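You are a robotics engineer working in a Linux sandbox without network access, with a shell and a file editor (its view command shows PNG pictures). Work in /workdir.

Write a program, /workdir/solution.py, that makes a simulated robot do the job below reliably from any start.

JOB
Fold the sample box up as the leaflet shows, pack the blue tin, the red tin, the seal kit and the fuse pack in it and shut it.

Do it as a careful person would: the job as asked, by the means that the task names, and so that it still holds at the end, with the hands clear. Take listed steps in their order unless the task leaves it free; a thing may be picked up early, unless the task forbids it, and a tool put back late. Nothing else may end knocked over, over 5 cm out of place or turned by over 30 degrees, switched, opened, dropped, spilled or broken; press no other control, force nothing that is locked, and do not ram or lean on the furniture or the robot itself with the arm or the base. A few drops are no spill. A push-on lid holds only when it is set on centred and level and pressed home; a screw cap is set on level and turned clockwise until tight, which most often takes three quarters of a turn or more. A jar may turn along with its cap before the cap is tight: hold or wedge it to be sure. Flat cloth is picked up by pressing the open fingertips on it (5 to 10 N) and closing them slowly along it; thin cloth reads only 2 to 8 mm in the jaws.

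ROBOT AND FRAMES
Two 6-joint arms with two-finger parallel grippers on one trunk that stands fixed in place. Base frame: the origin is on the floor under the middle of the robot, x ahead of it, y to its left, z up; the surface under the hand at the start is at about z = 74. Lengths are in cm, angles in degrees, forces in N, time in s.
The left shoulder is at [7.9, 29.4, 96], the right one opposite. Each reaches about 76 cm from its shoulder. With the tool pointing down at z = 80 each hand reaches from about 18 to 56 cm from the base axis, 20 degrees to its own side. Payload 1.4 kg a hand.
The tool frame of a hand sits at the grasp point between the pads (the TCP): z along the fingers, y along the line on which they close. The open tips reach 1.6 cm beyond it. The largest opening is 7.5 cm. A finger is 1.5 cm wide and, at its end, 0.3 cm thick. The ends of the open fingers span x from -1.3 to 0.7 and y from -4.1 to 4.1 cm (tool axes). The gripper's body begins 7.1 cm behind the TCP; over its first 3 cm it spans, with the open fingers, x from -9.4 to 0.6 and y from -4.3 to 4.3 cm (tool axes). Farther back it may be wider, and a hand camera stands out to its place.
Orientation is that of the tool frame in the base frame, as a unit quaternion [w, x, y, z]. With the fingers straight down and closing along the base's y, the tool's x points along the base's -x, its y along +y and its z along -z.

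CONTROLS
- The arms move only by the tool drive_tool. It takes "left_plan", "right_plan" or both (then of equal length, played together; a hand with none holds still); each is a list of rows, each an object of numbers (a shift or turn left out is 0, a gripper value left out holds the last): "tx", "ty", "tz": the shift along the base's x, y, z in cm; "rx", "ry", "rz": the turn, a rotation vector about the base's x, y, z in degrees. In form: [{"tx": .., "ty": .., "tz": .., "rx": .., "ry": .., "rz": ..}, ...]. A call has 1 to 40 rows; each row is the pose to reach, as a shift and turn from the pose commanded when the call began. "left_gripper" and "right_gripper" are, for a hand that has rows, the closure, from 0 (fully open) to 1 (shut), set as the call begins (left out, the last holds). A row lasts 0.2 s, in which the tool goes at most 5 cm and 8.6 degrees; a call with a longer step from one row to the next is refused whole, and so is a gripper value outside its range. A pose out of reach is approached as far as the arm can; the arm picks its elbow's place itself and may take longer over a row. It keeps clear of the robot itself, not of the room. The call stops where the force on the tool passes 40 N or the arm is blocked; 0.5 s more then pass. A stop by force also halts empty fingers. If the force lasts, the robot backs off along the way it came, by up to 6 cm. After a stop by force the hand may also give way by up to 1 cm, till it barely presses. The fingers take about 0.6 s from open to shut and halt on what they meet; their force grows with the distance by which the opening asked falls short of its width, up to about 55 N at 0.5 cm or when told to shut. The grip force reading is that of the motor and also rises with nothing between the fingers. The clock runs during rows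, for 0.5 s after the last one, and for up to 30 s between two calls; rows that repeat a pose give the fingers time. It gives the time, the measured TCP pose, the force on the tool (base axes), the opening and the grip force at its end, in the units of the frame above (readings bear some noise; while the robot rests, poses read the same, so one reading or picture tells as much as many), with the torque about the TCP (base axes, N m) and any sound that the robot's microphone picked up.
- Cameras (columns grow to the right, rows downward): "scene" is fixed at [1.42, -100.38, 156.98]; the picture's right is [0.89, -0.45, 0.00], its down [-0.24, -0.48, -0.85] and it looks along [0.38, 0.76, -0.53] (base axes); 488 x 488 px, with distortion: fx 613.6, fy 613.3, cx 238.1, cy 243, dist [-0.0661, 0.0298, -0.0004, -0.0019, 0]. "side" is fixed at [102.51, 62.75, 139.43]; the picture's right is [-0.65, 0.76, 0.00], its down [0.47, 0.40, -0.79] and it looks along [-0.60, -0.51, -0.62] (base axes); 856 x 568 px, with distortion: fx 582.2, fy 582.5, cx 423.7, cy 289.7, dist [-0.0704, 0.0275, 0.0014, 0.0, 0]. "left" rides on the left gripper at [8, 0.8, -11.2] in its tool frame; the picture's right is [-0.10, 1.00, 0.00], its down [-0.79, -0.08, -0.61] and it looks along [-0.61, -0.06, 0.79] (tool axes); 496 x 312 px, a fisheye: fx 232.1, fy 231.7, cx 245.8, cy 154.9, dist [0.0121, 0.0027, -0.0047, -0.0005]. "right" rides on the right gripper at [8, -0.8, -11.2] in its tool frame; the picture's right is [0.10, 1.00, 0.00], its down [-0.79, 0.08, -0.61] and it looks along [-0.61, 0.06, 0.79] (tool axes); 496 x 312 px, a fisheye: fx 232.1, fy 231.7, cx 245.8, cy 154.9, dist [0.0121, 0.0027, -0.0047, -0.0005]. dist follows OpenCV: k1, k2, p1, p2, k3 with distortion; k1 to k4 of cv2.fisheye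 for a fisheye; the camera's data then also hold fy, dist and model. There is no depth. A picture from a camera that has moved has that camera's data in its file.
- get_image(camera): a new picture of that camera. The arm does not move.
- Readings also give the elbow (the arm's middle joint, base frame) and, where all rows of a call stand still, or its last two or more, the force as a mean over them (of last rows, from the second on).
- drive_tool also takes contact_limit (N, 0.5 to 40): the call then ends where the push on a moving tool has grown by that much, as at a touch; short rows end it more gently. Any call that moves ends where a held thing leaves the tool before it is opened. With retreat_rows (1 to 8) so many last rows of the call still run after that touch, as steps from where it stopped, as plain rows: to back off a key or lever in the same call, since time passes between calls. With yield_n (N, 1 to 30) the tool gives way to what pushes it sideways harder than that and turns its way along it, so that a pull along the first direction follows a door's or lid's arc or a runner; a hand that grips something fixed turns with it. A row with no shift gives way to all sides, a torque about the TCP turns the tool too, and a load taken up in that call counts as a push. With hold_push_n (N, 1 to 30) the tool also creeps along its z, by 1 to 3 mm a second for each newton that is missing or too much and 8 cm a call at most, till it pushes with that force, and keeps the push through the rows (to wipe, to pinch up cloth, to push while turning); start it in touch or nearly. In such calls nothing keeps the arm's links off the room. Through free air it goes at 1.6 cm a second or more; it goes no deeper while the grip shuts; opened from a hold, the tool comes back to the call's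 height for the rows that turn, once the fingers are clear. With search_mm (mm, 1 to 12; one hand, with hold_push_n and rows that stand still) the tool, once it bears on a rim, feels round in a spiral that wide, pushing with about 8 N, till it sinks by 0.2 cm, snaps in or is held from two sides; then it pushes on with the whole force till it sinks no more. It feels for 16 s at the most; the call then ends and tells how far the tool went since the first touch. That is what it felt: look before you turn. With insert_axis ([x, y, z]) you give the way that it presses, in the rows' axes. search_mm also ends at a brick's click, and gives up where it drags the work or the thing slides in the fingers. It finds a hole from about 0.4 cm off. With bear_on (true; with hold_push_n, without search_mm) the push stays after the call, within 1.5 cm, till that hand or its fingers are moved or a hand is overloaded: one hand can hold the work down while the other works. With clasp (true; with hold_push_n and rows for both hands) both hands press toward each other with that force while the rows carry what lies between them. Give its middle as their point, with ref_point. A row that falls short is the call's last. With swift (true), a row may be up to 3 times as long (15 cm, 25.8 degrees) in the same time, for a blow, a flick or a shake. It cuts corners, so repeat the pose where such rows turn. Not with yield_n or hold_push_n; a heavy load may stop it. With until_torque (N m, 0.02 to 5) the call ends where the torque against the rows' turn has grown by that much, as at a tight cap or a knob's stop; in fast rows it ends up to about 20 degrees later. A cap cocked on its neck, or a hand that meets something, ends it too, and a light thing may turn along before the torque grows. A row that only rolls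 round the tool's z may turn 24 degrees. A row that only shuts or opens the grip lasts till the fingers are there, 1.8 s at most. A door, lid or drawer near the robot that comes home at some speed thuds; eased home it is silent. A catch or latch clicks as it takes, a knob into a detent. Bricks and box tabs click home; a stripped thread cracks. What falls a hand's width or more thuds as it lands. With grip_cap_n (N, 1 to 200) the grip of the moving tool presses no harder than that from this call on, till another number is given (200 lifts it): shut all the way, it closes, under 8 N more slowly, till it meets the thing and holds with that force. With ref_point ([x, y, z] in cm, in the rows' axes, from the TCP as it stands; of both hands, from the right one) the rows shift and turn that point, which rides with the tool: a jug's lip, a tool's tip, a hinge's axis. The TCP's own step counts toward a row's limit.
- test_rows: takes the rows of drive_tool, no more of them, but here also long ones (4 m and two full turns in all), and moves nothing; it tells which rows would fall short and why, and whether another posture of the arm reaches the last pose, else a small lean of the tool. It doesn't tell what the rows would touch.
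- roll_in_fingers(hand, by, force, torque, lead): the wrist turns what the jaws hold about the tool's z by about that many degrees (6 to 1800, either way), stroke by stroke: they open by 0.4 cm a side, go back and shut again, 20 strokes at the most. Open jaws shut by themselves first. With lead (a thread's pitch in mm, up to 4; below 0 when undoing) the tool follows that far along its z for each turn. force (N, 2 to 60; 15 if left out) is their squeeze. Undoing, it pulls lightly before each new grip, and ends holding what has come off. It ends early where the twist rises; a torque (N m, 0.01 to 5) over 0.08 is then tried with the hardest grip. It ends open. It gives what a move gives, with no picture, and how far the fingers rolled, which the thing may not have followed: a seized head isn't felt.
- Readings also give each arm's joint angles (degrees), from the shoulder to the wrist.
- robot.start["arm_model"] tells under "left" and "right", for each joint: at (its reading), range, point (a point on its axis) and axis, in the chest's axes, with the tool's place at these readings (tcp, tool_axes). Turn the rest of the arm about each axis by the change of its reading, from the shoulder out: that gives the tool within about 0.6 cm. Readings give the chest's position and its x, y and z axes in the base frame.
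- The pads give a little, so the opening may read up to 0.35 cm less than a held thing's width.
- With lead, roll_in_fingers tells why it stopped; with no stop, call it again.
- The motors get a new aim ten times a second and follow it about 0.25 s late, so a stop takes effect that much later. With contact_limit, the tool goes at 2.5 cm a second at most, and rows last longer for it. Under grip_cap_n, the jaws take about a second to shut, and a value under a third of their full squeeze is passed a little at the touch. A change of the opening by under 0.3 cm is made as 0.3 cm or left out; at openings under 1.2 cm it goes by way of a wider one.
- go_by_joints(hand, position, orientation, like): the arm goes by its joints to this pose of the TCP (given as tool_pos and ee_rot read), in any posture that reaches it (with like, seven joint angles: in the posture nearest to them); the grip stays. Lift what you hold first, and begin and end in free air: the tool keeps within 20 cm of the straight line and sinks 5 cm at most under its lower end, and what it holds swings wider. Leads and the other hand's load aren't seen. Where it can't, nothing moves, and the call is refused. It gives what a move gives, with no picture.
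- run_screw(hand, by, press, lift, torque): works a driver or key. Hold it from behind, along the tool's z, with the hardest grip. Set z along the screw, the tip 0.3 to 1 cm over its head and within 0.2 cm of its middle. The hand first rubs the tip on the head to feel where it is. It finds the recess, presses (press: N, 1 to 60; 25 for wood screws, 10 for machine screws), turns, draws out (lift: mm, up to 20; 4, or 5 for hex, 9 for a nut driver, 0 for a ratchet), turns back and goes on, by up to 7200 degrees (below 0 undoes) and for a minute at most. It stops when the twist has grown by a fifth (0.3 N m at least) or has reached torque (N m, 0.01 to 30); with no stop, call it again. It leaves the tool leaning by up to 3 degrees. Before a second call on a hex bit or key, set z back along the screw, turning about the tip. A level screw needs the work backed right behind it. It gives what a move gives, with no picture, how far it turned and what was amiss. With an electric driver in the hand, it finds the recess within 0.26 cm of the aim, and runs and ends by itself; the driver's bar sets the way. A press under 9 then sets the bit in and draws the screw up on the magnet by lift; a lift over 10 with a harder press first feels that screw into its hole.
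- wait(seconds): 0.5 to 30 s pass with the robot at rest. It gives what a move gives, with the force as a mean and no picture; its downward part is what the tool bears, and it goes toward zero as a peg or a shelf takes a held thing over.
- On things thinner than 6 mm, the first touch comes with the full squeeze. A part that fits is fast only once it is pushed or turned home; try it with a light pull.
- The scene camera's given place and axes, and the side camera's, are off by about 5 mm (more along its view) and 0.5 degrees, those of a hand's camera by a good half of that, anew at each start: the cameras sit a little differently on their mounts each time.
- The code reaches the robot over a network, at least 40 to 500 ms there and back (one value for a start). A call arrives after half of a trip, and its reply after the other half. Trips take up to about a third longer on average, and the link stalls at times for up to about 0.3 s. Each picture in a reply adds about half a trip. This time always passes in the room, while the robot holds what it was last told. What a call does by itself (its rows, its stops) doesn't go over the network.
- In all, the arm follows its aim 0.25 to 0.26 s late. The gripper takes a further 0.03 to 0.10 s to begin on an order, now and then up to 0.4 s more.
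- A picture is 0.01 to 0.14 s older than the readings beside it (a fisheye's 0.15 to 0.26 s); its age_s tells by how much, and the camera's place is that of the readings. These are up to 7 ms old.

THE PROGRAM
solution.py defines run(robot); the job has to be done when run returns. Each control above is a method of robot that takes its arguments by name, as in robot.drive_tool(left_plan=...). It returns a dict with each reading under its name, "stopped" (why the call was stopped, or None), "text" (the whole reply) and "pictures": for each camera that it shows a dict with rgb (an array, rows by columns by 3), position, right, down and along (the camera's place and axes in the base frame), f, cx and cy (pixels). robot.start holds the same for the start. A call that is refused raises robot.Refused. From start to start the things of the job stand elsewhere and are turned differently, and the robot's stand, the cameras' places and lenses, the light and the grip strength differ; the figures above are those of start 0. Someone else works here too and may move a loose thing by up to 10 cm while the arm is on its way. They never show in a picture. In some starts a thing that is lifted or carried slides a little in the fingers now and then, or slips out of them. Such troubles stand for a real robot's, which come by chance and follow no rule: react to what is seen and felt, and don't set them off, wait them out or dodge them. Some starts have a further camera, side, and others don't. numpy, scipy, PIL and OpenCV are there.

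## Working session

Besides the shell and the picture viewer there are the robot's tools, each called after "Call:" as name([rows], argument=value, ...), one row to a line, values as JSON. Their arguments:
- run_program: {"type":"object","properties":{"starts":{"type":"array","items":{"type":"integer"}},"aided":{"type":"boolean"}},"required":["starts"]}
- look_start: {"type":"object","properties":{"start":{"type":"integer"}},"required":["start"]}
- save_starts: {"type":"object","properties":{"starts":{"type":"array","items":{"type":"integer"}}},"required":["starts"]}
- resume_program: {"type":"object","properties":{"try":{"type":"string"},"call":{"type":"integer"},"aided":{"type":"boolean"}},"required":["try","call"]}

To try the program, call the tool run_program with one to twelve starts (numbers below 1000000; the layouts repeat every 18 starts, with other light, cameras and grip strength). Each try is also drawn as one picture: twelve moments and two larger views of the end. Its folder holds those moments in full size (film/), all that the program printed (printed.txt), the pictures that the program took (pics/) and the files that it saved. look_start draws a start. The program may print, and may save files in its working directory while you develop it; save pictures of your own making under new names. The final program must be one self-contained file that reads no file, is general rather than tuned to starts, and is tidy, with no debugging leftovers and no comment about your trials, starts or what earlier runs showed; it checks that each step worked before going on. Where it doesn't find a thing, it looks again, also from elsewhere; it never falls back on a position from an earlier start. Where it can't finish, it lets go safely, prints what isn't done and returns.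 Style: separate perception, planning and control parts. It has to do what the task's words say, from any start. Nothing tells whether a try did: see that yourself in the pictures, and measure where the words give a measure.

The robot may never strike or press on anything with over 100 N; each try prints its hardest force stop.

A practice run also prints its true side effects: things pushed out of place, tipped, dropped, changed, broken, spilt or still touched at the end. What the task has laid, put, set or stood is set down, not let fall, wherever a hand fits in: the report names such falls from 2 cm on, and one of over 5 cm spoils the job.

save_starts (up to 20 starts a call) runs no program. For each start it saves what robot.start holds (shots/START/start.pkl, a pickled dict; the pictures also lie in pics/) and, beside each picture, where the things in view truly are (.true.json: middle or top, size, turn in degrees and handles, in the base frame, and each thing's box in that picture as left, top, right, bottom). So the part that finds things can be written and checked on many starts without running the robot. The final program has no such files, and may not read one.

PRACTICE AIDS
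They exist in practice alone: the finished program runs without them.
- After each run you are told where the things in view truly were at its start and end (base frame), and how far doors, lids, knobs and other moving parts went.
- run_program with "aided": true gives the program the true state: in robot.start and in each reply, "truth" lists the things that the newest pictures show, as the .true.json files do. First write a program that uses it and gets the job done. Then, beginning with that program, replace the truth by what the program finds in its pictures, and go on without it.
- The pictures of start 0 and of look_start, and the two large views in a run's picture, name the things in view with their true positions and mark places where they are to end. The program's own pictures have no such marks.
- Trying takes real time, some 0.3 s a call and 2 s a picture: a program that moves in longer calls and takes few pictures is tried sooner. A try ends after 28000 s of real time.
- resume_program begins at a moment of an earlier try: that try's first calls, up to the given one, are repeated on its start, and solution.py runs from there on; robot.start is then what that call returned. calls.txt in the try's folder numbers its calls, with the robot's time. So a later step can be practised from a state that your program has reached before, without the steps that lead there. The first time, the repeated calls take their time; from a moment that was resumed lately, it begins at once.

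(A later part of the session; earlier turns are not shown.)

```bash
cd /workdir; cat src/5_steps.py
```

```text
# =============================================================================
# The job
# =============================================================================
# --- getting to know the place -----------------------------------------------

# Poses for looking at the blank: shift from its base in x and to the arm's side, height, yaw, roll and pitch.
LOOKOUTS = ((-1, 6, 90, -10, 0, 0), (0, 4, 88, -80, -15, 0), (2, 5, 86, 10, -20, 0), (4, 2, 90, -30, 0, -15),
            (0, -2, 87, 15, 12, 5))


def locate_blank(place):
    for arm in place.arms:
        place.park(arm)
    views = [place.view(name, (0.6, 0.5)) for name in place.fixed] + [place.view(arm, (1, 3)) for arm in place.arms]
    fit = find_blank(views)
    if fit.support < 0.4:
        raise Trouble('the flat box is not found')
    place.box = fit.box


def sight_blank(place, arm):
    """An arm's views of the flat blank from several poses."""
    box, sightings = place.box, []
    for x, y, z, yaw, roll, pitch in LOOKOUTS:
        axes = turn(vec(roll * arm.side, pitch, 0)) @ turn(Z * yaw * arm.side) @ DOWN
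        wanted = Way(vec(min(box['x'], 42) + x, box['y'] + 6 * box.mirror + y * arm.side, z), axes)
        ways = [wanted.toward(Way(vec(38, 18 * arm.side, 87), axes), share) for share in np.linspace(0, 1, 12)]
        place.travel(arm, next((way for way in ways if arm.reaches(way, margin=6)), ways[-1]), OPEN)
        view = View(place.rig.picture(arm.hand), (1, 3))
        fit = fit_camera(box, view)
        if fit.support > 0.6:
            sightings.append(Sighting(arm.read(), view.position, fit, fit_mount(view, *arm.read()[:2])))
    place.park(arm)
    if len(sightings) < 3:
        raise Trouble(f'the {arm.hand} hand does not see the flat box well')
    return sightings


def calibrate(place):
    """Find the blank, and learn from it how far the arms and the cameras are off."""
    locate_blank(place)
    sightings = [sight_blank(place, arm) for arm in place.arms]
    errors, place.box, misfit = fit_arms([arm.chain for arm in place.arms], sightings, place.box)
    if misfit > 2.5:
        raise Trouble('the views of the flat box do not agree')
    for arm, (offsets, mount) in zip(place.arms, errors):
        arm.chain.offsets, arm.mount = offsets, mount
        arm.way = arm.chain.actual(arm.command)
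    views = [View(place.rig.picture(name), (0.6, 0.5)) for name in place.fixed]
    place.fixed = dict(zip(place.fixed, refine_box(place.box, views, {}).moves))


def sweep_views(place):
    """Views of the whole table."""
    views = []
    for arm in place.arms:
        place.travel(arm, Way(vec(42, 36 * arm.side, 93), tool_axes(lean(22, X), -X)), OPEN)
        views.append(place.view(arm))
        place.park(arm)
        views.append(place.view(arm))
    return views + [place.view(name) for name in place.fixed]


def take_stock(place):
    views = sweep_views(place)
    found = {name: find_thing(name, views, place.box) for name in THINGS}
    place.things = {name: thing for name, thing in found.items() if thing}
    place.top, place.edge = find_table(views, place.box, place.things.values())
    place.furniture = np.vstack([place.furniture[:1], find_furniture(place.top)])


# --- moving the things -------------------------------------------------------

def look_into_tray(place, name):
    """Find a thing in the tray from above, or give None."""
    arm = place.back
    place.park(place.front)
    place.approach(arm, lambda box: aim(box, vec(0, 1, 12), -Z, V), OPEN)
    thing = find_packed(name, place.view(arm), place.box)
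    place.park(arm)
    return thing


def find_again(place, name):
    """Look for a thing in the tray, if that is made, and all over the table."""
    place.things.pop(name, None)
    thing = place.box['front'] > 80 and look_into_tray(place, name) or find_thing(name, sweep_views(place), place.box)
    if thing is None:
        raise Trouble(f'the {name} is not found')
    place.things[name] = thing


def look_closely(place, arm, name):
    """Find a thing from a hand that hovers over where it was; tells whether it is still there."""
    before, view = place.things[name], place.view(arm)
    thing = find_packed(name, view, place.box) if before.in_tray else find_thing(name, [view], place.box, near=before)
    if thing is None:
        find_again(place, name)
        return False
    place.things[name] = thing = thing.but(yaw=before['yaw'] + wrap(2 * (thing['yaw'] - before['yaw'])) / 2)
    return norm(thing.foot - before.foot) < 2 and (thing.kind.round or abs(thing['yaw'] - before['yaw']) < 15)


def choose_grip(place, name, upright=False):
    thing, best = place.things[name], None
    rooms = {arm: place.room(arm, without=name) for arm in place.arms}
    for cost, grip in grips(thing, sorted(place.arms, key=lambda arm: -arm.side * thing['y'])[:1]):
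        if (upright and cost) or (best and cost > best[0]):
            break
        spare = usable(grip.arm, holding_way(thing.foot, grip.heading, grip.slant), rooms[grip.arm], grip.gap)
        if spare > 0.5 and (best is None or cost + 3 * max(0, 4 - spare) < best[0]):
            best = cost + 3 * max(0, 4 - spare), grip


def pick(place, name, upright=False):
    """Take a thing up. Gives the grip, or None if no grip of the kind asked for reaches it."""
    for _ in range(5):
        if name not in place.things:
            find_again(place, name)
        grip, before = choose_grip(place, name, upright), place.things[name]
        if grip is None:
            return None
        arm = grip.arm
        place.travel(arm, holding_way(before.foot, grip.heading, grip.slant).backed(6), OPEN, 14)
        if not look_closely(place, arm, name):
            continue
        thing = place.things[name]
        grip = grip._replace(heading=grip.heading + (0 if thing.kind.round else thing['yaw'] - before['yaw']))
        way = holding_way(thing.foot, grip.heading, grip.slant)
        arm.move(way.backed(3), way, gap=grip.gap, step=1.5)
        arm.grip(0, rows=6, cap=14)
        if abs(arm.gap - grip.width) < 0.7:
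            arm.holding = grip
            arm.move(way.shifted(Z * 2), way.backed(4).shifted(Z * 2), step=2)
            return grip
        arm.grip(grip.gap)
        arm.move(way.backed(6))
    raise Trouble(f'the {name} cannot be taken')


def set_down(place, arm, foot, heading):
    grip = arm.holding
    way, thing = holding_way(foot, heading, grip.slant), place.things[grip.name]
    arm.move(way.shifted(Z * 1.5), step=2)
    arm.move(way.shifted(-Z * 0.4), step=0.6)
    arm.grip(min(OPEN, arm.gap + 1.2), rows=3)
    arm.holding = None
    place.things[grip.name] = thing.but(x=foot[0], y=foot[1], z=foot[2], yaw=thing['yaw'] + heading - grip.heading)
    arm.move(way.backed(3), way.backed(7), step=2)


def set_aside(place, arm, taken):
    """Set what an arm holds down on a spot that is easy to reach and lies outside the cells that are taken."""
    grip, shoulder, room = arm.holding, arm.chain.joints[0], place.room(arm)
    thing = place.things[grip.name]
    others = [other for other in place.things.values() if other is not thing]
    for foot in free_spots(thing, others, place.top & (taken == 0), shoulder):
        heading = grip.heading + atan(*(foot - shoulder)[1::-1]) - atan(*(thing.foot - shoulder)[1::-1])
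        way = holding_way(foot, heading, grip.slant)
        if usable(arm, way, room, OPEN) > 1.5:
            place.travel(arm, way.shifted(Z * 4))
            return set_down(place, arm, foot, heading)
    raise Trouble(f'there is no room for the {grip.name}')


def put_aside(place, name, taken):
    grip = pick(place, name)
    if grip is None:
        raise Trouble(f'the {name} is out of reach')
    set_aside(place, grip.arm, taken)


def make_room(place):
    """Move the things aside that lie where the box is folded."""
    swept = swept_cells(place.box)
    for name, thing in list(place.things.items()):
        if sample(distance_to(swept), on_grid(thing.corners())).min() < 2:
            put_aside(place, name, swept)
    for arm in place.arms:
        place.park(arm)


def lay_in_tray(place, arm):
    thing = place.things[arm.holding.name]
    others = [place.things[name] for name in place.packed]

    def slot(box):
        for foot, heading in slots(box, thing, others, arm):
            if arm.reaches(holding_way(foot, heading), holding_way(foot, heading).shifted(Z * 7)):
                return foot, heading
        raise Trouble(f'no place in the box is free for the {arm.holding.name}')

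    place.approach(arm, lambda box: holding_way(*slot(box)).shifted(Z * 7))
    arm.move(holding_way(*slot(place.box)).shifted(Z * 7))
    set_down(place, arm, *slot(place.box))


def pack(place, name):
    for _ in range(3):
        grip = pick(place, name, upright=True)
        if grip is None and place.things[name].in_tray:
            break
        if grip is None:
            put_aside(place, name, cells_under(place.box.outlines()))
            continue
        lay_in_tray(place, grip.arm)
        look_closely(place, grip.arm, name)
        place.park(grip.arm)
        if place.things[name].in_tray and lies_well(place.things[name], place.box):
            break
    if not place.things[name].in_tray:
        raise Trouble(f'the {name} does not lie in the box')
    place.packed.append(name)


# --- folding -----------------------------------------------------------------

def slide_blank(place, station):
    """Slide the box to a place, under two hands that press on its base and on its lid."""
    arms = {place.front: (-6, 20), place.back: (22, -20)}
    goal = place.box.placed(*station)

    def way(box, arm, z, press=0, pull=NONE):
        v, slant = arms[arm]
        tip, push = goal.local(box.world(vec(along[arm], v, z))), pull @ goal.frame()[0] - Z * press
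        return aim(goal, tip, lean(slant, V), -U, push=push)

    def both(ways_for, step):
        place.rig.play({arm: arm.rows(ways_for(arm), step) for arm in arms})

    def pulling(arm, path):
        pulls = [6 * unit(way(b, arm, 0).position - way(a, arm, 0).position) for a, b in zip(path, path[1:])]
        return [way(box, arm, CARD, 12, pull) for box, pull in zip(path, pulls[:1] + pulls)]

    for _ in range(5):
        if place.box.distance(goal) < 1.4:
            return
        farthest = -1.5 if place.box['far front ear'] > 30 else 1 if place.box['far side'] > 20 else 7
        along = {arm: np.clip(38 - (place.box.world(V * v)[0] + goal.world(V * v)[0]) / 2, -7, farthest)
                 for arm, (v, _) in arms.items()}
        place.travel(place.back, way(place.box, place.back, 7), 0, 15)
        place.approach(place.front, lambda box: way(box, place.front, 7), 0, 15, helpers=[place.back])
        if norm(place.back.way.tip - way(place.box, place.back, 7).tip) > 3:
            continue
        path = slide_path(place.box, goal)
        both(lambda arm: [way(path[0], arm, 1.5), way(path[0], arm, CARD, 12)], 2)
        ways = {arm: pulling(arm, path) for arm in arms}
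        ends = {arm: arm.pose().tip + ways[arm][-1].tip - ways[arm][0].tip for arm in arms}
        count = int(place.box.distance(goal) / 3) + 2
        place.rig.play({arm: arm.rows([a.toward(b, (i + 1) / count) for a, b in zip([arm.way] + ways[arm], ways[arm])
                                       for i in range(count)]) for arm in arms})
        for _ in range(3):
            lags = {arm: (ends[arm] - arm.pose().tip) * (1, 1, 0) for arm in arms}
            if max(map(norm, lags.values())) > 0.3:
                both(lambda arm: [arm.way.shifted(lags[arm] / max(1, norm(lags[arm]) / 1.5))], 0.5)
        both(lambda arm: [way(goal, arm, CARD, 6), way(goal, arm, 3), way(goal, arm, 7)], 2)
        place.box = goal
        place.look(place.front, place.back)
    if place.box.distance(goal) > 2.5:
        raise Trouble('the box does not slide to its place')


def bite(place, edge, angle, peak=0):
    """Raise a panel further, and if it stands high enough fold it over as far as peak, so that its crease takes a set.

    Tells whether the fingers got as far as that.
    """
    arm, plan = place.front, Bite(place.box, edge, angle)
    rock = next((rock for rock in range(26 if angle < 8 else 40, 14, -2)
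                 if arm.reaches(plan.rocked(rock, 6 - 2 * plan.steep), plan.rocked(rock, 3), margin=3 if edge.outward @ U > 0 else 9)), 16)
    out, moment, over = float(angle > 12), -0.5 if angle < 8 else -0.2, False
    arm.move(plan.way(height=6, out=out), plan.way(height=1.2, out=out), gap=OPEN, step=2.5)
    arm.move(plan.way(height=0.7, out=out), plan.way(height=0.5), plan.way(), plan.way(press=plan.PRESS, moment=moment), step=1.5)
    try:
        if not plan.steep:
            arm.move(plan.way(gap=plan.span, press=plan.PRESS, moment=moment), gap=plan.span - 1, cap=10)
            arm.grip(plan.span - 1, cap=13)
        for r in np.linspace(0, rock, 5)[1:]:
            gap = max(plan.gap(r, 90 + r), arm.gap - (1.1 if plan.steep else 0.45))
            arm.move(plan.rocked(r, gap + 0.15), gap=gap, cap=13 if plan.steep else 10, spin=5.5)
        over = plan.steep and arm.gap < plan.gap(rock, 90 + rock) + 0.9
        for share in (0.3, 0.55, 0.8, 1) if over else ():
            r = rock - 7 * share
            gap = plan.gap(r, 90 + rock + (peak - 90 - rock) * share)
            arm.move(*2 * [plan.way(r, gap, press=plan.PRESS + 3, moment=-0.2)], gap=min(gap, arm.gap - 0.3), cap=34)
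    except Trouble:
        arm.move(plan.rocked(rock, arm.gap))
    place.rig.wait(3)
    arm.move(plan.way(10, press=3), gap=OPEN)
    arm.move(plan.way(height=2), plan.way(height=8))
    return over


def brace_way(box, v, toward, z=CARD, press=0, slant=25):
    """Shut fingers that hold the box down, with the hand leaning out of the other's way."""
    return aim(box, vec(0, v, z), lean(slant, toward), -toward, push=-Z * press)


def brace(place, arm, v, toward, press, slant=25):
    if arm.bracing:
        return
    before = place.box
    place.approach(arm, lambda box: brace_way(box, v, toward, 8, 0, slant), 0, 15)
    if place.box.distance(before) < 1.3:
        place.box = before
    arm.move(brace_way(place.box, v, toward, 1.2, 0, slant), brace_way(place.box, v, toward, CARD, press, slant), step=2)
    arm.bracing = True


def unbrace(arm):
    arm.bracing = False
    arm.move(arm.pose(), arm.pose().shifted(Z * 8))


def raise_side(place, side):
    name, ears = side + ' side', [f'{side} {end} ear' for end in ENDS]
    station, creases, folds = FOR_FAR_SIDE, doubts(8, name), 0
    if side == 'near':
        overhanging = place.edge + 16.3 > FOR_NEAR_SIDE[0]
        station = (place.edge + 13, *FOR_NEAR_SIDE[1:]) if overhanging else FOR_NEAR_SIDE
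    for count in range(16):
        if place.box.distance(place.box.placed(*station)) > (3 if count else 1.4):
            slide_blank(place, station)
        watch = brace_way(place.box.placed(*station), 22, -V, 13)
        if norm(place.back.way.tip - watch.tip) > 1:
< truncated lines 327-485 >
...=-U * 0.02 * out)

    if place.box['front'] < 80 or place.box['top'] + place.box['inner'] < 155:
        roll_front(place)
    elif arm.gap > 2:
        place.approach(arm, lambda box: front_way(box, z=10), 3)
        brace(place, place.back, 4.5, -V, 20, 33)
        arm.move(pinch(6), pinch(1.9), step=2)
    for cap, down, out in ((20, 27, 15), (26, 30, 15), (16, 28, 17), (34, 31, 15)):
        if place.rig.clicks >= 2:
            break
        arm.move(arm.pose(), gap=1.8)
        arm.move(pinch(1.9))
        arm.grip(0, rows=6, cap=cap)
        if arm.gap < 0.55:
            raise Trouble('the doubled wall is not between the fingers')
        arm.move(pinch(1.3, down, out), step=0.7)
        for _ in range(8):
            if place.rig.clicks < 2:
                place.rig.wait(2.5)
        arm.move(pinch(1.4, 3))
    arm.move(arm.pose(), gap=2.2)
    arm.move(pinch(8))
    unbrace(place.back)
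    if place.rig.clicks < 2:
        raise Trouble('the tabs do not click home')
    place.expect({'top': 80, 'inner': 100})


def front_way(box, push=0, z=2.0, pitch=0):
    """The hand that holds the tray by its front wall."""
    return aim(box, vec(-1.5, FRONT_RIDGE, z), lean(pitch, U), -U, push=-Z * push)


def take_tray(place):
    arm = place.front
    if arm.gap < 1.4 and norm(arm.way.tip - front_way(place.box).tip) < 2:
        return
    place.approach(arm, lambda box: front_way(box, z=10), 3)
    arm.move(front_way(place.box, z=6), front_way(place.box), step=2)
    arm.grip(0, rows=3, cap=50)
    if not 0.5 < arm.gap < 1.4:
        raise Trouble('the front wall is not between the fingers')


def shift_tray(place, station):
    take_tray(place)
    goal = place.box.placed(*station)
    place.front.move(front_way(place.box, z=2.2), front_way(goal, z=2.2), front_way(goal), step=1.5, spin=3)
    place.box = goal
    if place.front.gap < 0.5:
        raise Trouble('the tray has slipped out of the fingers')


def pinch_again(place, pitch):
    """Take a new hold of the front wall, with the fingers leaning along it."""
    place.front.grip(2.2)
    place.front.move(front_way(place.box, pitch=pitch))
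    place.front.grip(0, rows=3, cap=50)


def break_back(place):
    """Pin the back wall and swing the tray up about its crease, so that this crease gives and not that of the lid."""
    arm, holder = place.back, place.front

    def pin(z, press=0):
        return astride(place.box, 11.6, z, -55, push=(0, -press), u=0)

    def swing(*angles):
        holder.move(*[front_way(place.box.but(tilt=-angle), pitch=25) for angle in angles], step=2, spin=4)

    place.travel(arm, pin(9), 0, 15)
    place.look(holder, arm)
    arm.move(pin(2), pin(CARD, 20), step=2)
    pinch_again(place, 25)
    swing(15, 30, 40, 47)
    place.rig.wait(2)
    swing(35, 22)
    arm.move(pin(2), pin(13))
    swing(10, 0)
    pinch_again(place, 0)
    place.expect({'back': 16})


def raise_lid(place):
    """Get the fingers under the end of the lid, and swing the lid and the back wall up."""
    arm, holder = place.back, place.front

    def under(v, z, push=(0, 0)):
        return astride(place.box, v, z, -60, push=push, u=0)

    def pushing(back, lid, along, push):
        return under(*on_lid(back, lid, along, 0.3)[1:], slope(lid)[1][1:] * push)

    place.travel(arm, astride(place.box.placed(*FOR_LID), 28, 15, -45, u=0), 0, 15)
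    shift_tray(place, FOR_LID)
    if place.box['back'] < 10:
        break_back(place)
    place.travel(arm, under(41, 8), 0, 15)
    place.look(holder, arm, creases=doubts(10, 'back', 'lid'))
    holder.move(front_way(place.box.but(tilt=10)), spin=3)
    arm.move(under(39, 3.5), under(31, 3.5), step=2)
    holder.move(front_way(place.box, 12), spin=3)
    arm.move(pushing(25, 25, 18.5, 1), pushing(45, 47, 17.5, 1), pushing(58, 64, 16, 1.5), pushing(66, 75, 12, 2),
             pushing(74, 86, 8.5, 3), pushing(86, 102, 7, 4), pushing(95, 118, 7, 4), step=1.5)
    place.rig.wait(4)
    arm.move(pushing(80, 95, 8, 2), pushing(66, 75, 12, 1), pushing(52, 60, 17, 1), pushing(35, 42, 19, 0), pushing(28, 30, 25, 0), step=2.5)
    place.expect({'back': 38, 'lid': 8})
    place.look(arm, holder, creases=doubts(12, 'back', 'lid'))
    if place.box['back'] < 22:
        raise Trouble('the back wall does not stay up')


def crease_over(place, name, way_for, peak):
    """Pinch a panel of the lid and fold it over; way_for(angle, back, moment) gives the hand's way."""
    arm, angle = place.back, place.box[name]
    arm.move(way_for(angle, 3), way_for(angle), step=2)
    arm.grip(0, rows=4, cap=50)
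    if not 0.08 < arm.gap < 0.7:
        raise Trouble(f'the {name} is not between the fingers')
    arm.move(*[way_for(a, 0, 0.2) for a in (*np.linspace(angle, peak, 7)[1:], peak)])
    place.rig.wait(3)
    rest = 0.645 * (peak - 13)
    arm.move(way_for((peak + rest) / 2, 0, 0.1), way_for(rest))
    arm.grip(2.5)
    arm.move(way_for(rest, 4))
    place.expect({name: rest - 2})


def bend_wing(place, side):
    name, out = side + ' wing', U * SIDES[side]
    arm, holder = place.back, place.front
    steepness = 57 if side == 'far' else 71 if place.box[name] < 30 else 64
    tilt = np.clip(steepness - place.box['back'] - place.box['lid'], 8, 32)

    def way(angle, back=0, moment=0):
        box = place.box
        rise = box['back'] - np.clip(0.15 * (angle - 60), 0, 10) * (side == 'near' and moment > 0)
        along, inner = slope(rise + box['lid'])
        across = out * cos(angle) + inner * sin(angle)
        tip = on_lid(rise, rise + box['lid'], 13.2 + back, -CARD / 2) + out * WING_CREASE + across * 2.7
        clear = np.clip(0.26 * (angle - 90), 0, 18)
        return aim(box, tip, -along * cos(clear) - across * sin(clear), -across, twist=np.cross(out, inner) * moment)

    if place.box[name] > 75:
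        return
    shift_tray(place, FOR_WINGS)
    place.travel(arm, aim(place.box, vec(2 * SIDES[side], 39, 20), lean(35, -V), V), 6)
    holder.move(front_way(place.box.but(tilt=tilt), 4), spin=4)
    place.expect({'tilt': 0.92 * tilt, 'back': place.box['back'] + 0.07 * tilt})
    place.travel(arm, way(place.box[name], 6), 6)
    place.look(arm, holder, creases=doubts(6, 'back', name))
    crease_over(place, name, way, 160)
    place.travel(arm, aim(place.box.but(tilt=0), vec(2 * SIDES[side], 39, 20), lean(35, -V), V))
    holder.move(front_way(place.box.but(tilt=0)), spin=4)
    place.expect({'tilt': 0})
    place.look(arm, holder, creases=doubts(12, 'back', name))
    if place.box[name] < 65:
        raise Trouble(f'the {name} does not stay bent')


def bend_flap(place):
    arm, holder = place.back, place.front

    def way(angle, back=0, moment=0):
        box = place.box
        rise = box['back'] + (20 - box['back']) * np.clip((angle - 15) / 85, 0, 1) * (moment > 0)
        across = slope(rise + box['lid'] + angle)[0]
        tip = on_lid(rise, rise + box['lid'], LID, -CARD / 2) + U + across * (1.4 + back)
        return aim(box, tip, -across, -U, twist=U * moment)

    if place.box['flap'] > 45:
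        return
    shift_tray(place, FOR_PACKING)
    holder.move(front_way(place.box, 12))
    place.travel(arm, way(place.box['flap'], 7), 6)
    place.look(arm, holder, creases=doubts(6, 'back', 'flap'))
    crease_over(place, 'flap', way, 100)
    arm.move(*[above for above in (way(place.box['flap'], back) for back in (5, 6.5, 8)) if arm.reaches(above)] or [arm.way])
    place.look(arm, holder, creases=doubts(12, 'back', 'flap'))
    if place.box['flap'] < 40:
        raise Trouble('the flap does not stay bent')
    holder.move(front_way(place.box))
    holder.grip(2.5)
    holder.move(front_way(place.box, z=9))
    for arm in place.arms:
        place.park(arm)


def crease_lid(place):
    """Swing the lid nearly shut once, so that its crease takes a set."""
    arm, holder = place.back, place.front

    def stop(box, v, z):
        return astride(box, v, z, 45, u=0)

    def pushing(back, lid, along=15.3, off=0, push=1.2):
        return astride(place.box, *on_lid(back, lid, along, off)[1:], -45, 3.7, slope(lid)[1][1:] * push, u=0)

    place.approach(holder, lambda box: stop(box, -13, 7), 0, 45, creases=doubts(6, 'back', 'lid'))
    holder.move(stop(place.box, -9.6, 2.5))
    back, lid = place.box['back'], place.box['back'] + place.box['lid']
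    place.travel(arm, pushing(back, lid, 24, 0, 0), 7.4)
    arm.move(pushing(back, lid, 21, 3, 0), pushing(back, lid, 15.3, 2.5, 0), step=2)
    arm.move(pushing(45, 48), pushing(60, 68), pushing(78, 90), step=2)
    arm.move(*[pushing(84, lid) for lid in (110, 130, 145, 158)], step=1.2)
    place.rig.wait(3)
    arm.move(pushing(80, 140), pushing(70, 115), pushing(55, 90), pushing(42, 70, 15.3, 2), step=2)
    arm.move(arm.way.shifted(place.box.frame()[0] @ vec(0, 10, 3)))
    place.expect({'back': 37, 'lid': 32})
    place.look(holder, arm, creases=doubts(12, 'back', 'lid'))
    if place.box['lid'] < 15:
        raise Trouble('the lid takes no crease')


def tuck_flap(place):
    """One hand brings the lid down and backs it up; the other takes it astride its front edge and steers the flap in."""
    arm, guide, rest = place.back, place.front, np.clip(place.box['flap'], 50, 62)

    def pushing(back, lid, push=3.5, slant=40, off=0):
        return astride(place.box, *on_lid(back, lid, 6, off)[1:], -slant, -3.7, slope(lid)[1][1:] * push, u=0)

    def backing(push):
        return astride(place.box, HALF_DEPTH + CARD, 3.9, -60, 0, (-push, -push / 2), u=0)

    def force(flap):
        return 6 * np.clip((flap - rest) / (100 - rest), 0, 1)

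    def tucking(lid, flap):
        along, inner = slope(lid + flap)
        tip = on_lid(90, lid, LID, -CARD / 2) + along * 3.2 - inner * CARD / 2
        slant = lid - 180 + np.degrees(np.arcsin((3.2 * sin(flap) + CARD / 2) / 4.6))
        return astride(place.box, *tip[1:], slant, -2.3, inner[1:] * force(flap) + (0, -1.5), u=0)

    def pressing(lid, slant, push):
        return astride(place.box, *on_lid(90, lid, 13.4)[1:], slant, 2.3, push, u=0)

    back, lid = place.box['back'], place.box['back'] + place.box['lid']
    place.travel(guide, astride(place.box, -13, 7, 45, u=0), 0, 45)
    guide.move(astride(place.box, -9.6, 2.5, 45, u=0))
    place.travel(arm, pushing(back, lid, 0, 55, 6), 7.4)
    arm.move(pushing(back, lid, 0, 55, 2))
    arm.move(pushing(back, lid, 0, 55), pushing(60, 110, slant=48), pushing(75, 135), pushing(90, 151), step=1.5)
    guide.move(astride(place.box, -15, 7, 35, u=0), astride(place.box, -15, 16, 20, u=0), tucking(143, rest), gap=4.6)
    guide.move(tucking(157, rest), step=0.8)
    arm.move(arm.way.backed(4), backing(0).backed(4), step=2)
    arm.grip(0, rows=4, cap=45)
    arm.move(backing(0), backing(2), step=1)
    for lid, flap in ((157, (rest + 88) / 2), (157, 88), (158, 102), (163, 102), (169, 100)):
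        place.rig.play({guide: guide.rows([tucking(lid, flap)], 0.7), arm: arm.rows([backing(2 + 1.15 * force(flap))], 0.7)})
    place.rig.play({guide: guide.rows([pressing(173, 18, (4, -5))], 0.7, 3), arm: arm.rows([backing(7)], 0.7)})
    place.rig.play({guide: guide.rows([pressing(181, -3, (0, -15))], 0.7, 3), arm: arm.rows([backing(5)], 0.7)})
    place.rig.wait(8)
    arm.move(backing(0).backed(0.5), backing(0).backed(9), step=2)
    guide.move(pressing(178, -3, (0, 0)), pressing(160, 5, (0, 0)), step=1)
    guide.move(astride(place.box, -14, 12, 30, u=0))


def shut_lid(place):
    if place.box['back'] + place.box['lid'] < 172:
        tuck_flap(place)
        place.expect({'back': 88, 'lid': 93, 'flap': 86, 'far wing': 88, 'near wing': 88})
        place.look(place.front, place.back, creases=doubts(12, 'back', 'lid'))
    for arm in place.arms:
        place.park(arm)
    if place.box['back'] + place.box['lid'] < 172:
        place.expect({'back': 50, 'lid': 45, 'flap': 57})
        raise Trouble('the lid does not stay shut')


# --- the whole job -----------------------------------------------------------

def release(place, arm):
    """Free a hand gently and draw it back."""
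    if arm.holding and arm.gap < 2:
        place.things.pop(arm.holding.name)
        arm.holding = None
    if arm.holding:
        set_aside(place, arm, cells_under(place.box.outlines()))
    if arm is place.front and place.box and place.box['tilt']:
        place.expect({'tilt': 0})
        arm.move(front_way(place.box), spin=4)
    pose, arm.bracing = arm.pose(), False
    if place.room(arm).clearance(arm.balls()) < 2:
        arm.move(pose, gap=min(OPEN, arm.gap + 2) if arm.gap > 0.08 else None)
        backs = [way for way in (pose.backed(7), pose.shifted(Z * 7), pose.backed(4)) if arm.reaches(way)]
        arm.move(*backs[:1] or [pose], step=2)


def let_go(place):
    """Get both hands out of the way, as far as that can be done."""
    for action in (release, Workplace.park):
        for arm in (place.back, place.front):
            try:
                action(place, arm)
            except Trouble as trouble:
                print(f'the {arm.hand} hand is not clear yet: {trouble}')


Step = namedtuple('Step', 'name action arguments creases', defaults=((), ()))
FRONT, LID_CREASES = ['front', 'top', 'inner'], ['back', 'lid']
STEPS = [Step('find the box', calibrate),
         Step('find the things', take_stock),
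         Step('make room', make_room),
         *[Step(f'raise the {side} side', raise_side, [side], [f'{side} side', f'{side} front ear', f'{side} back ear'])
           for side in ('near', 'far')],
         *[Step(f'fold the {end} ears in', fold_ears, [end], [f'{side} {end} ear' for side in SIDES]) for end in ENDS],
         Step('raise the front wall', raise_front, [], FRONT),
         Step('roll the front wall over', roll_front, [], FRONT),
         Step('lock the tabs', click_home, [], FRONT),
         Step('raise the lid', raise_lid, [], LID_CREASES),
         *[Step(f'bend the {side} wing', bend_wing, [side], ['back', f'{side} wing']) for side in SIDES],
         Step('bend the flap', bend_flap, [], ['back', 'flap']),
         *[Step(f'pack the {name}', pack, [name]) for name in THINGS],
         Step('crease the lid', crease_lid, [], LID_CREASES),
         Step('shut the lid', shut_lid, [], LID_CREASES)]


def attempt(place, step, tries=4):
    """Do a step; after a trouble let go, look what state the box is in and try again. Tells whether it is done."""
    for count in range(tries):
        try:
            if count and place.top is not None:
                place.look(*place.arms, creases=doubts(30, *step.creases))
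            step.action(place, *step.arguments)
            return True
        except (Trouble, place.rig.robot.Refused) as trouble:
            print(f'{step.name}: {trouble}')
            let_go(place)
    return False


def run(robot):
    place = Workplace(robot)
    for index, step in enumerate(STEPS):
        if not attempt(place, step):
            print('Not done:', ', '.join(step.name for step in STEPS[index:]))
            return
    print('The box is folded, packed and shut.')
```

```bash
cd /workdir; sed -n 325,490p src/5_steps.py
```

```text
        watch = brace_way(place.box.placed(*station), 22, -V, 13)
        if norm(place.back.way.tip - watch.tip) > 1:
            place.travel(place.back, watch, 0, 15)
        place.approach(place.front, lambda box: Bite(box, EDGES[name], box[name]).way(height=8), OPEN,
                       helpers=[place.back], creases=creases)
        angle = place.box[name]
        folds += angle > 66
        if angle > 89 - min(folds, 8):
            return
        if bite(place, EDGES[name], angle, min(170, 156 + 5 * max(1, folds))):
            place.expect({name: max(angle, 70)})
            creases = {name: 35, **doubts(18, *ears)}
        else:
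            place.expect({name: angle + 13})
            creases = doubts(22, name)
    raise Trouble(f'the {name} does not stay up')


def fold_ear(place, arm, side, end):
    name, inward, out = f'{side} {end} ear', -U * SIDES[side], V * ENDS[end]

    def way(box, angle, height=0, off=0, moment=0, least=-90):
        along, facing = (out * cos(a) + inward * sin(a) for a in (angle, max(angle, least)))
        tip = out * EAR_CREASE - inward * (HALF_WIDTH + off) + along * (5.2 if side == 'far' else 3.7) + Z * (3 + height)
        return aim(box, tip, -Z, facing * SIDES[side], twist=np.cross(out, inward) * moment)

    def first(box):
        """The least angle at which the wrist can line the fingers up with the ear."""
        return next((a for a in box[name] + np.arange(0, 60, 3) if arm.reaches(way(box, a), way(box, a, 5), margin=4)), 40)

    def over(box, height):
        return way(box, box[name], height, 3 * cos(box[side + ' side']), least=first(box))

    place.approach(arm, lambda box: over(box, 5), 5, creases=doubts(10, name))
    box, angle = place.box, first(place.box)
    arm.move(over(box, 3), over(box, 0), step=1.5)
    arm.settle()
    arm.move(over(box, 0).toward(way(box, angle), 0.5), way(box, angle), gap=1.5, cap=30)
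    arm.grip(0)
    if not 0.08 < arm.gap < 0.7:
        raise Trouble(f'the {name} is not between the fingers')
    arm.move(*[way(box, a, moment=0.08) for a in (20, 45, 75, 105, 135, 161, 161) if a > angle])
    arm.move(way(box, 125), way(box, 88))
    held = arm.gap > 0.08
    arm.grip(2.5)
    arm.move(way(box, 88, 5))
    place.expect({name: 82})
    place.look(arm, place.other(arm), creases=doubts(25, name))
    if not held or place.box[name] < 30:
        raise Trouble(f'the {name} does not stay in')
    place.expect({name: 82})


def fold_ears(place, end):
    arm, holder = (place.front, place.back)[::-ENDS[end]]
    if place.box.distance(place.box.placed(*FOR_FRONT)) > 2.5:
        slide_blank(place, FOR_FRONT)
    place.travel(arm, brace_way(place.box, 20 * ENDS[end], -V * ENDS[end], 11))
    brace(place, holder, -16.5 * ENDS[end], V * ENDS[end], 15)
    for side in SIDES:
        if place.box[f'{side} {end} ear'] < 70:
            fold_ear(place, arm, side, end)
    unbrace(holder)


def raise_front(place):
    """Lift the box by its near side to get a finger under the front flap, and push the front wall up."""
    arm, holder = place.front, place.back

    def holding(box, z, push=NONE):
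        return aim(box, vec(-HALF_WIDTH - 2.5 * cos(box['near side']), 6, z), -Z, V, push=push)

    def under(v, z, push=(0, 0)):
        return astride(place.box, v, z, 45, -2.8, push, u=-0.5)

    if place.box.distance(place.box.placed(*FOR_FRONT)) > 2.5:
        slide_blank(place, FOR_FRONT)
    place.travel(arm, under(-23, 9), 5.6)
    place.approach(holder, lambda box: holding(box, 8), 4.5, helpers=[arm])
    holder.move(holding(place.box, 7), holding(place.box, 2), step=2)
    holder.grip(0, rows=3, cap=50)
    if not 0.08 < holder.gap < 0.7:
        raise Trouble('the near side is not between the fingers')
    holder.move(holding(place.box, 4.8))
    arm.move(under(-23, 4), under(-21.5, 0.5), under(-17.8, 0.5), step=2)
    holder.move(holding(place.box, 2, vec(0, -3, -12)), step=1.5)
    arm.move(under(*behind_front(15, 8.7)), under(*behind_front(30, 8.3)), step=1)
    arm.move(*[under(*behind_front(angle, radius)) for angle, radius in ((50, 6.8), (70, 6), (91, 6))], step=1.5)
    place.rig.wait(3)
    arm.move(under(*behind_front(60, 6)), under(-15.5, 4), under(-21, 9.5))
    holder.move(holding(place.box, 2), gap=3)
    holder.move(holding(place.box, 8))
    place.expect({'front': 50})
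    place.look(holder, arm, creases=doubts(14, 'front'))
    if place.box['front'] < 35:
        raise Trouble('the front wall does not stay up')


def roll_front(place):
    """Sweep the top and the inner wall over the ears and squeeze the inner wall against the front wall.

    A first sweep close to the wall breaks the crease of the top, which has to take most of the bend. The second one
    lets the front wall lean outward, since leaning inward it jams the sides and the ears.
    """
    arm = place.front

    def lead(v, z, push=(0, 0), slant=25, gap=5.8):
        return astride(place.box, v, z, slant, gap / 2, push)

    def trail(v, z, push=(0, 0), slant=45, gap=5.8):
        return astride(place.box, v, z, slant, -gap / 2, push)

    def sweep(radius, out, pushes, slant):
        for a, push in pushes.items():
            arm.move(lead(radius * sin(a) - 0.45 * cos(a) - HALF_DEPTH - out, WALL + 0.15 + radius * cos(a), push, slant), step=0.5)

    if place.box['front'] < 30:
        raise_front(place)
    brace(place, place.back, 4.5, -V, 20, 33)
    bend = place.box['top'] + place.box['inner']
    if bend < 80:
        place.travel(arm, lead(-21, 8, slant=45), 5.8)
        arm.move(lead(-17.5, 5.5, slant=45), *[lead(*behind_front(angle, 8), 45) for angle in (55, 72, 90)], step=1.5)
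        if bend < 25:
            sweep(3.2, 0, {20: (5.5, -1), 40: (5, -3.5), 60: (3, -6)}, 35)
            arm.move(lead(-9, 8.4, slant=30), lead(-10.5, 8.8, slant=30), step=1)
        sweep(4.1, 0.4, {50: (0, -2), 75: (-1, -6), 95: (-2, -8), 110: (-2.5, -7)}, 22)
        descent = (-5.5, 2.7, (-2, -6), 8, 5), (-5.7, 1.5, (-1, -5), 0, 4.3)
    else:
        place.travel(arm, trail(-18, 7), 5.8)
        arm.move(trail(-15, 2), *[trail(*behind_front(angle, 2.9)) for angle in (52, 72, 90)], step=1)
        arm.move(trail(-9.4, 3, (8, -1), 50, 3.5), gap=3.5)
        arm.move(trail(-9.4, 3, (7, -3), 25, 3.5), step=0.5, spin=3)
        descent = (-6, 3.4, (4, -9), 5, 3.5), (-6.5, 2.3, (2, -8), 0, 3), (-7, 1.5, (0, -6), 0, 2.5)
    for v, z, push, slant, gap in descent:
        for pull in (0, 2, 4):
            arm.move(lead(v - pull / 4, z, vec(*push) - (pull, 0), slant, gap), gap=gap, step=0.6, spin=4)
            if arm.pose().tip[2] < arm.way.tip[2] + 0.8:
                break
    arm.move(lead(-8.4, 1.4, (0, -3), 0, 1), gap=0, cap=30, step=0.5, spin=3)
    arm.grip(0)
    for count in range(8 if arm.gap < 3 else 0):
        if count == 4:
            arm.grip(3)
        arm.grip(0, cap=60)
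        place.rig.wait(1.5)
        if arm.gap < 1.1:
            break
    if not 0.6 < arm.gap < 1.4 or arm.pose().tip[2] > arm.way.tip[2] + 1:
        place.expect({'front': 52, 'top': 35, 'inner': 30})
        raise Trouble('the inner wall does not lie against the front wall')
    place.expect({'front': 90, 'top': 75, 'inner': 105, **{side + ' side': 88 for side in SIDES},
                  **{side + ' front ear': 90 for side in SIDES}})


def click_home(place):
    """Pinch the doubled wall and bear down and outward, so that the inner wall creeps down till its tabs click home."""
    arm = place.front

    def pinch(z, down=0, out=0):
        return aim(place.box, vec(-1.5, FRONT_RIDGE, z), -Z, -U, push=vec(0, -out, -down), twist=-U * 0.02 * out)

    if place.box['front'] < 80 or place.box['top'] + place.box['inner'] < 155:
        roll_front(place)
    elif arm.gap > 2:
        place.approach(arm, lambda box: front_way(box, z=10), 3)
```

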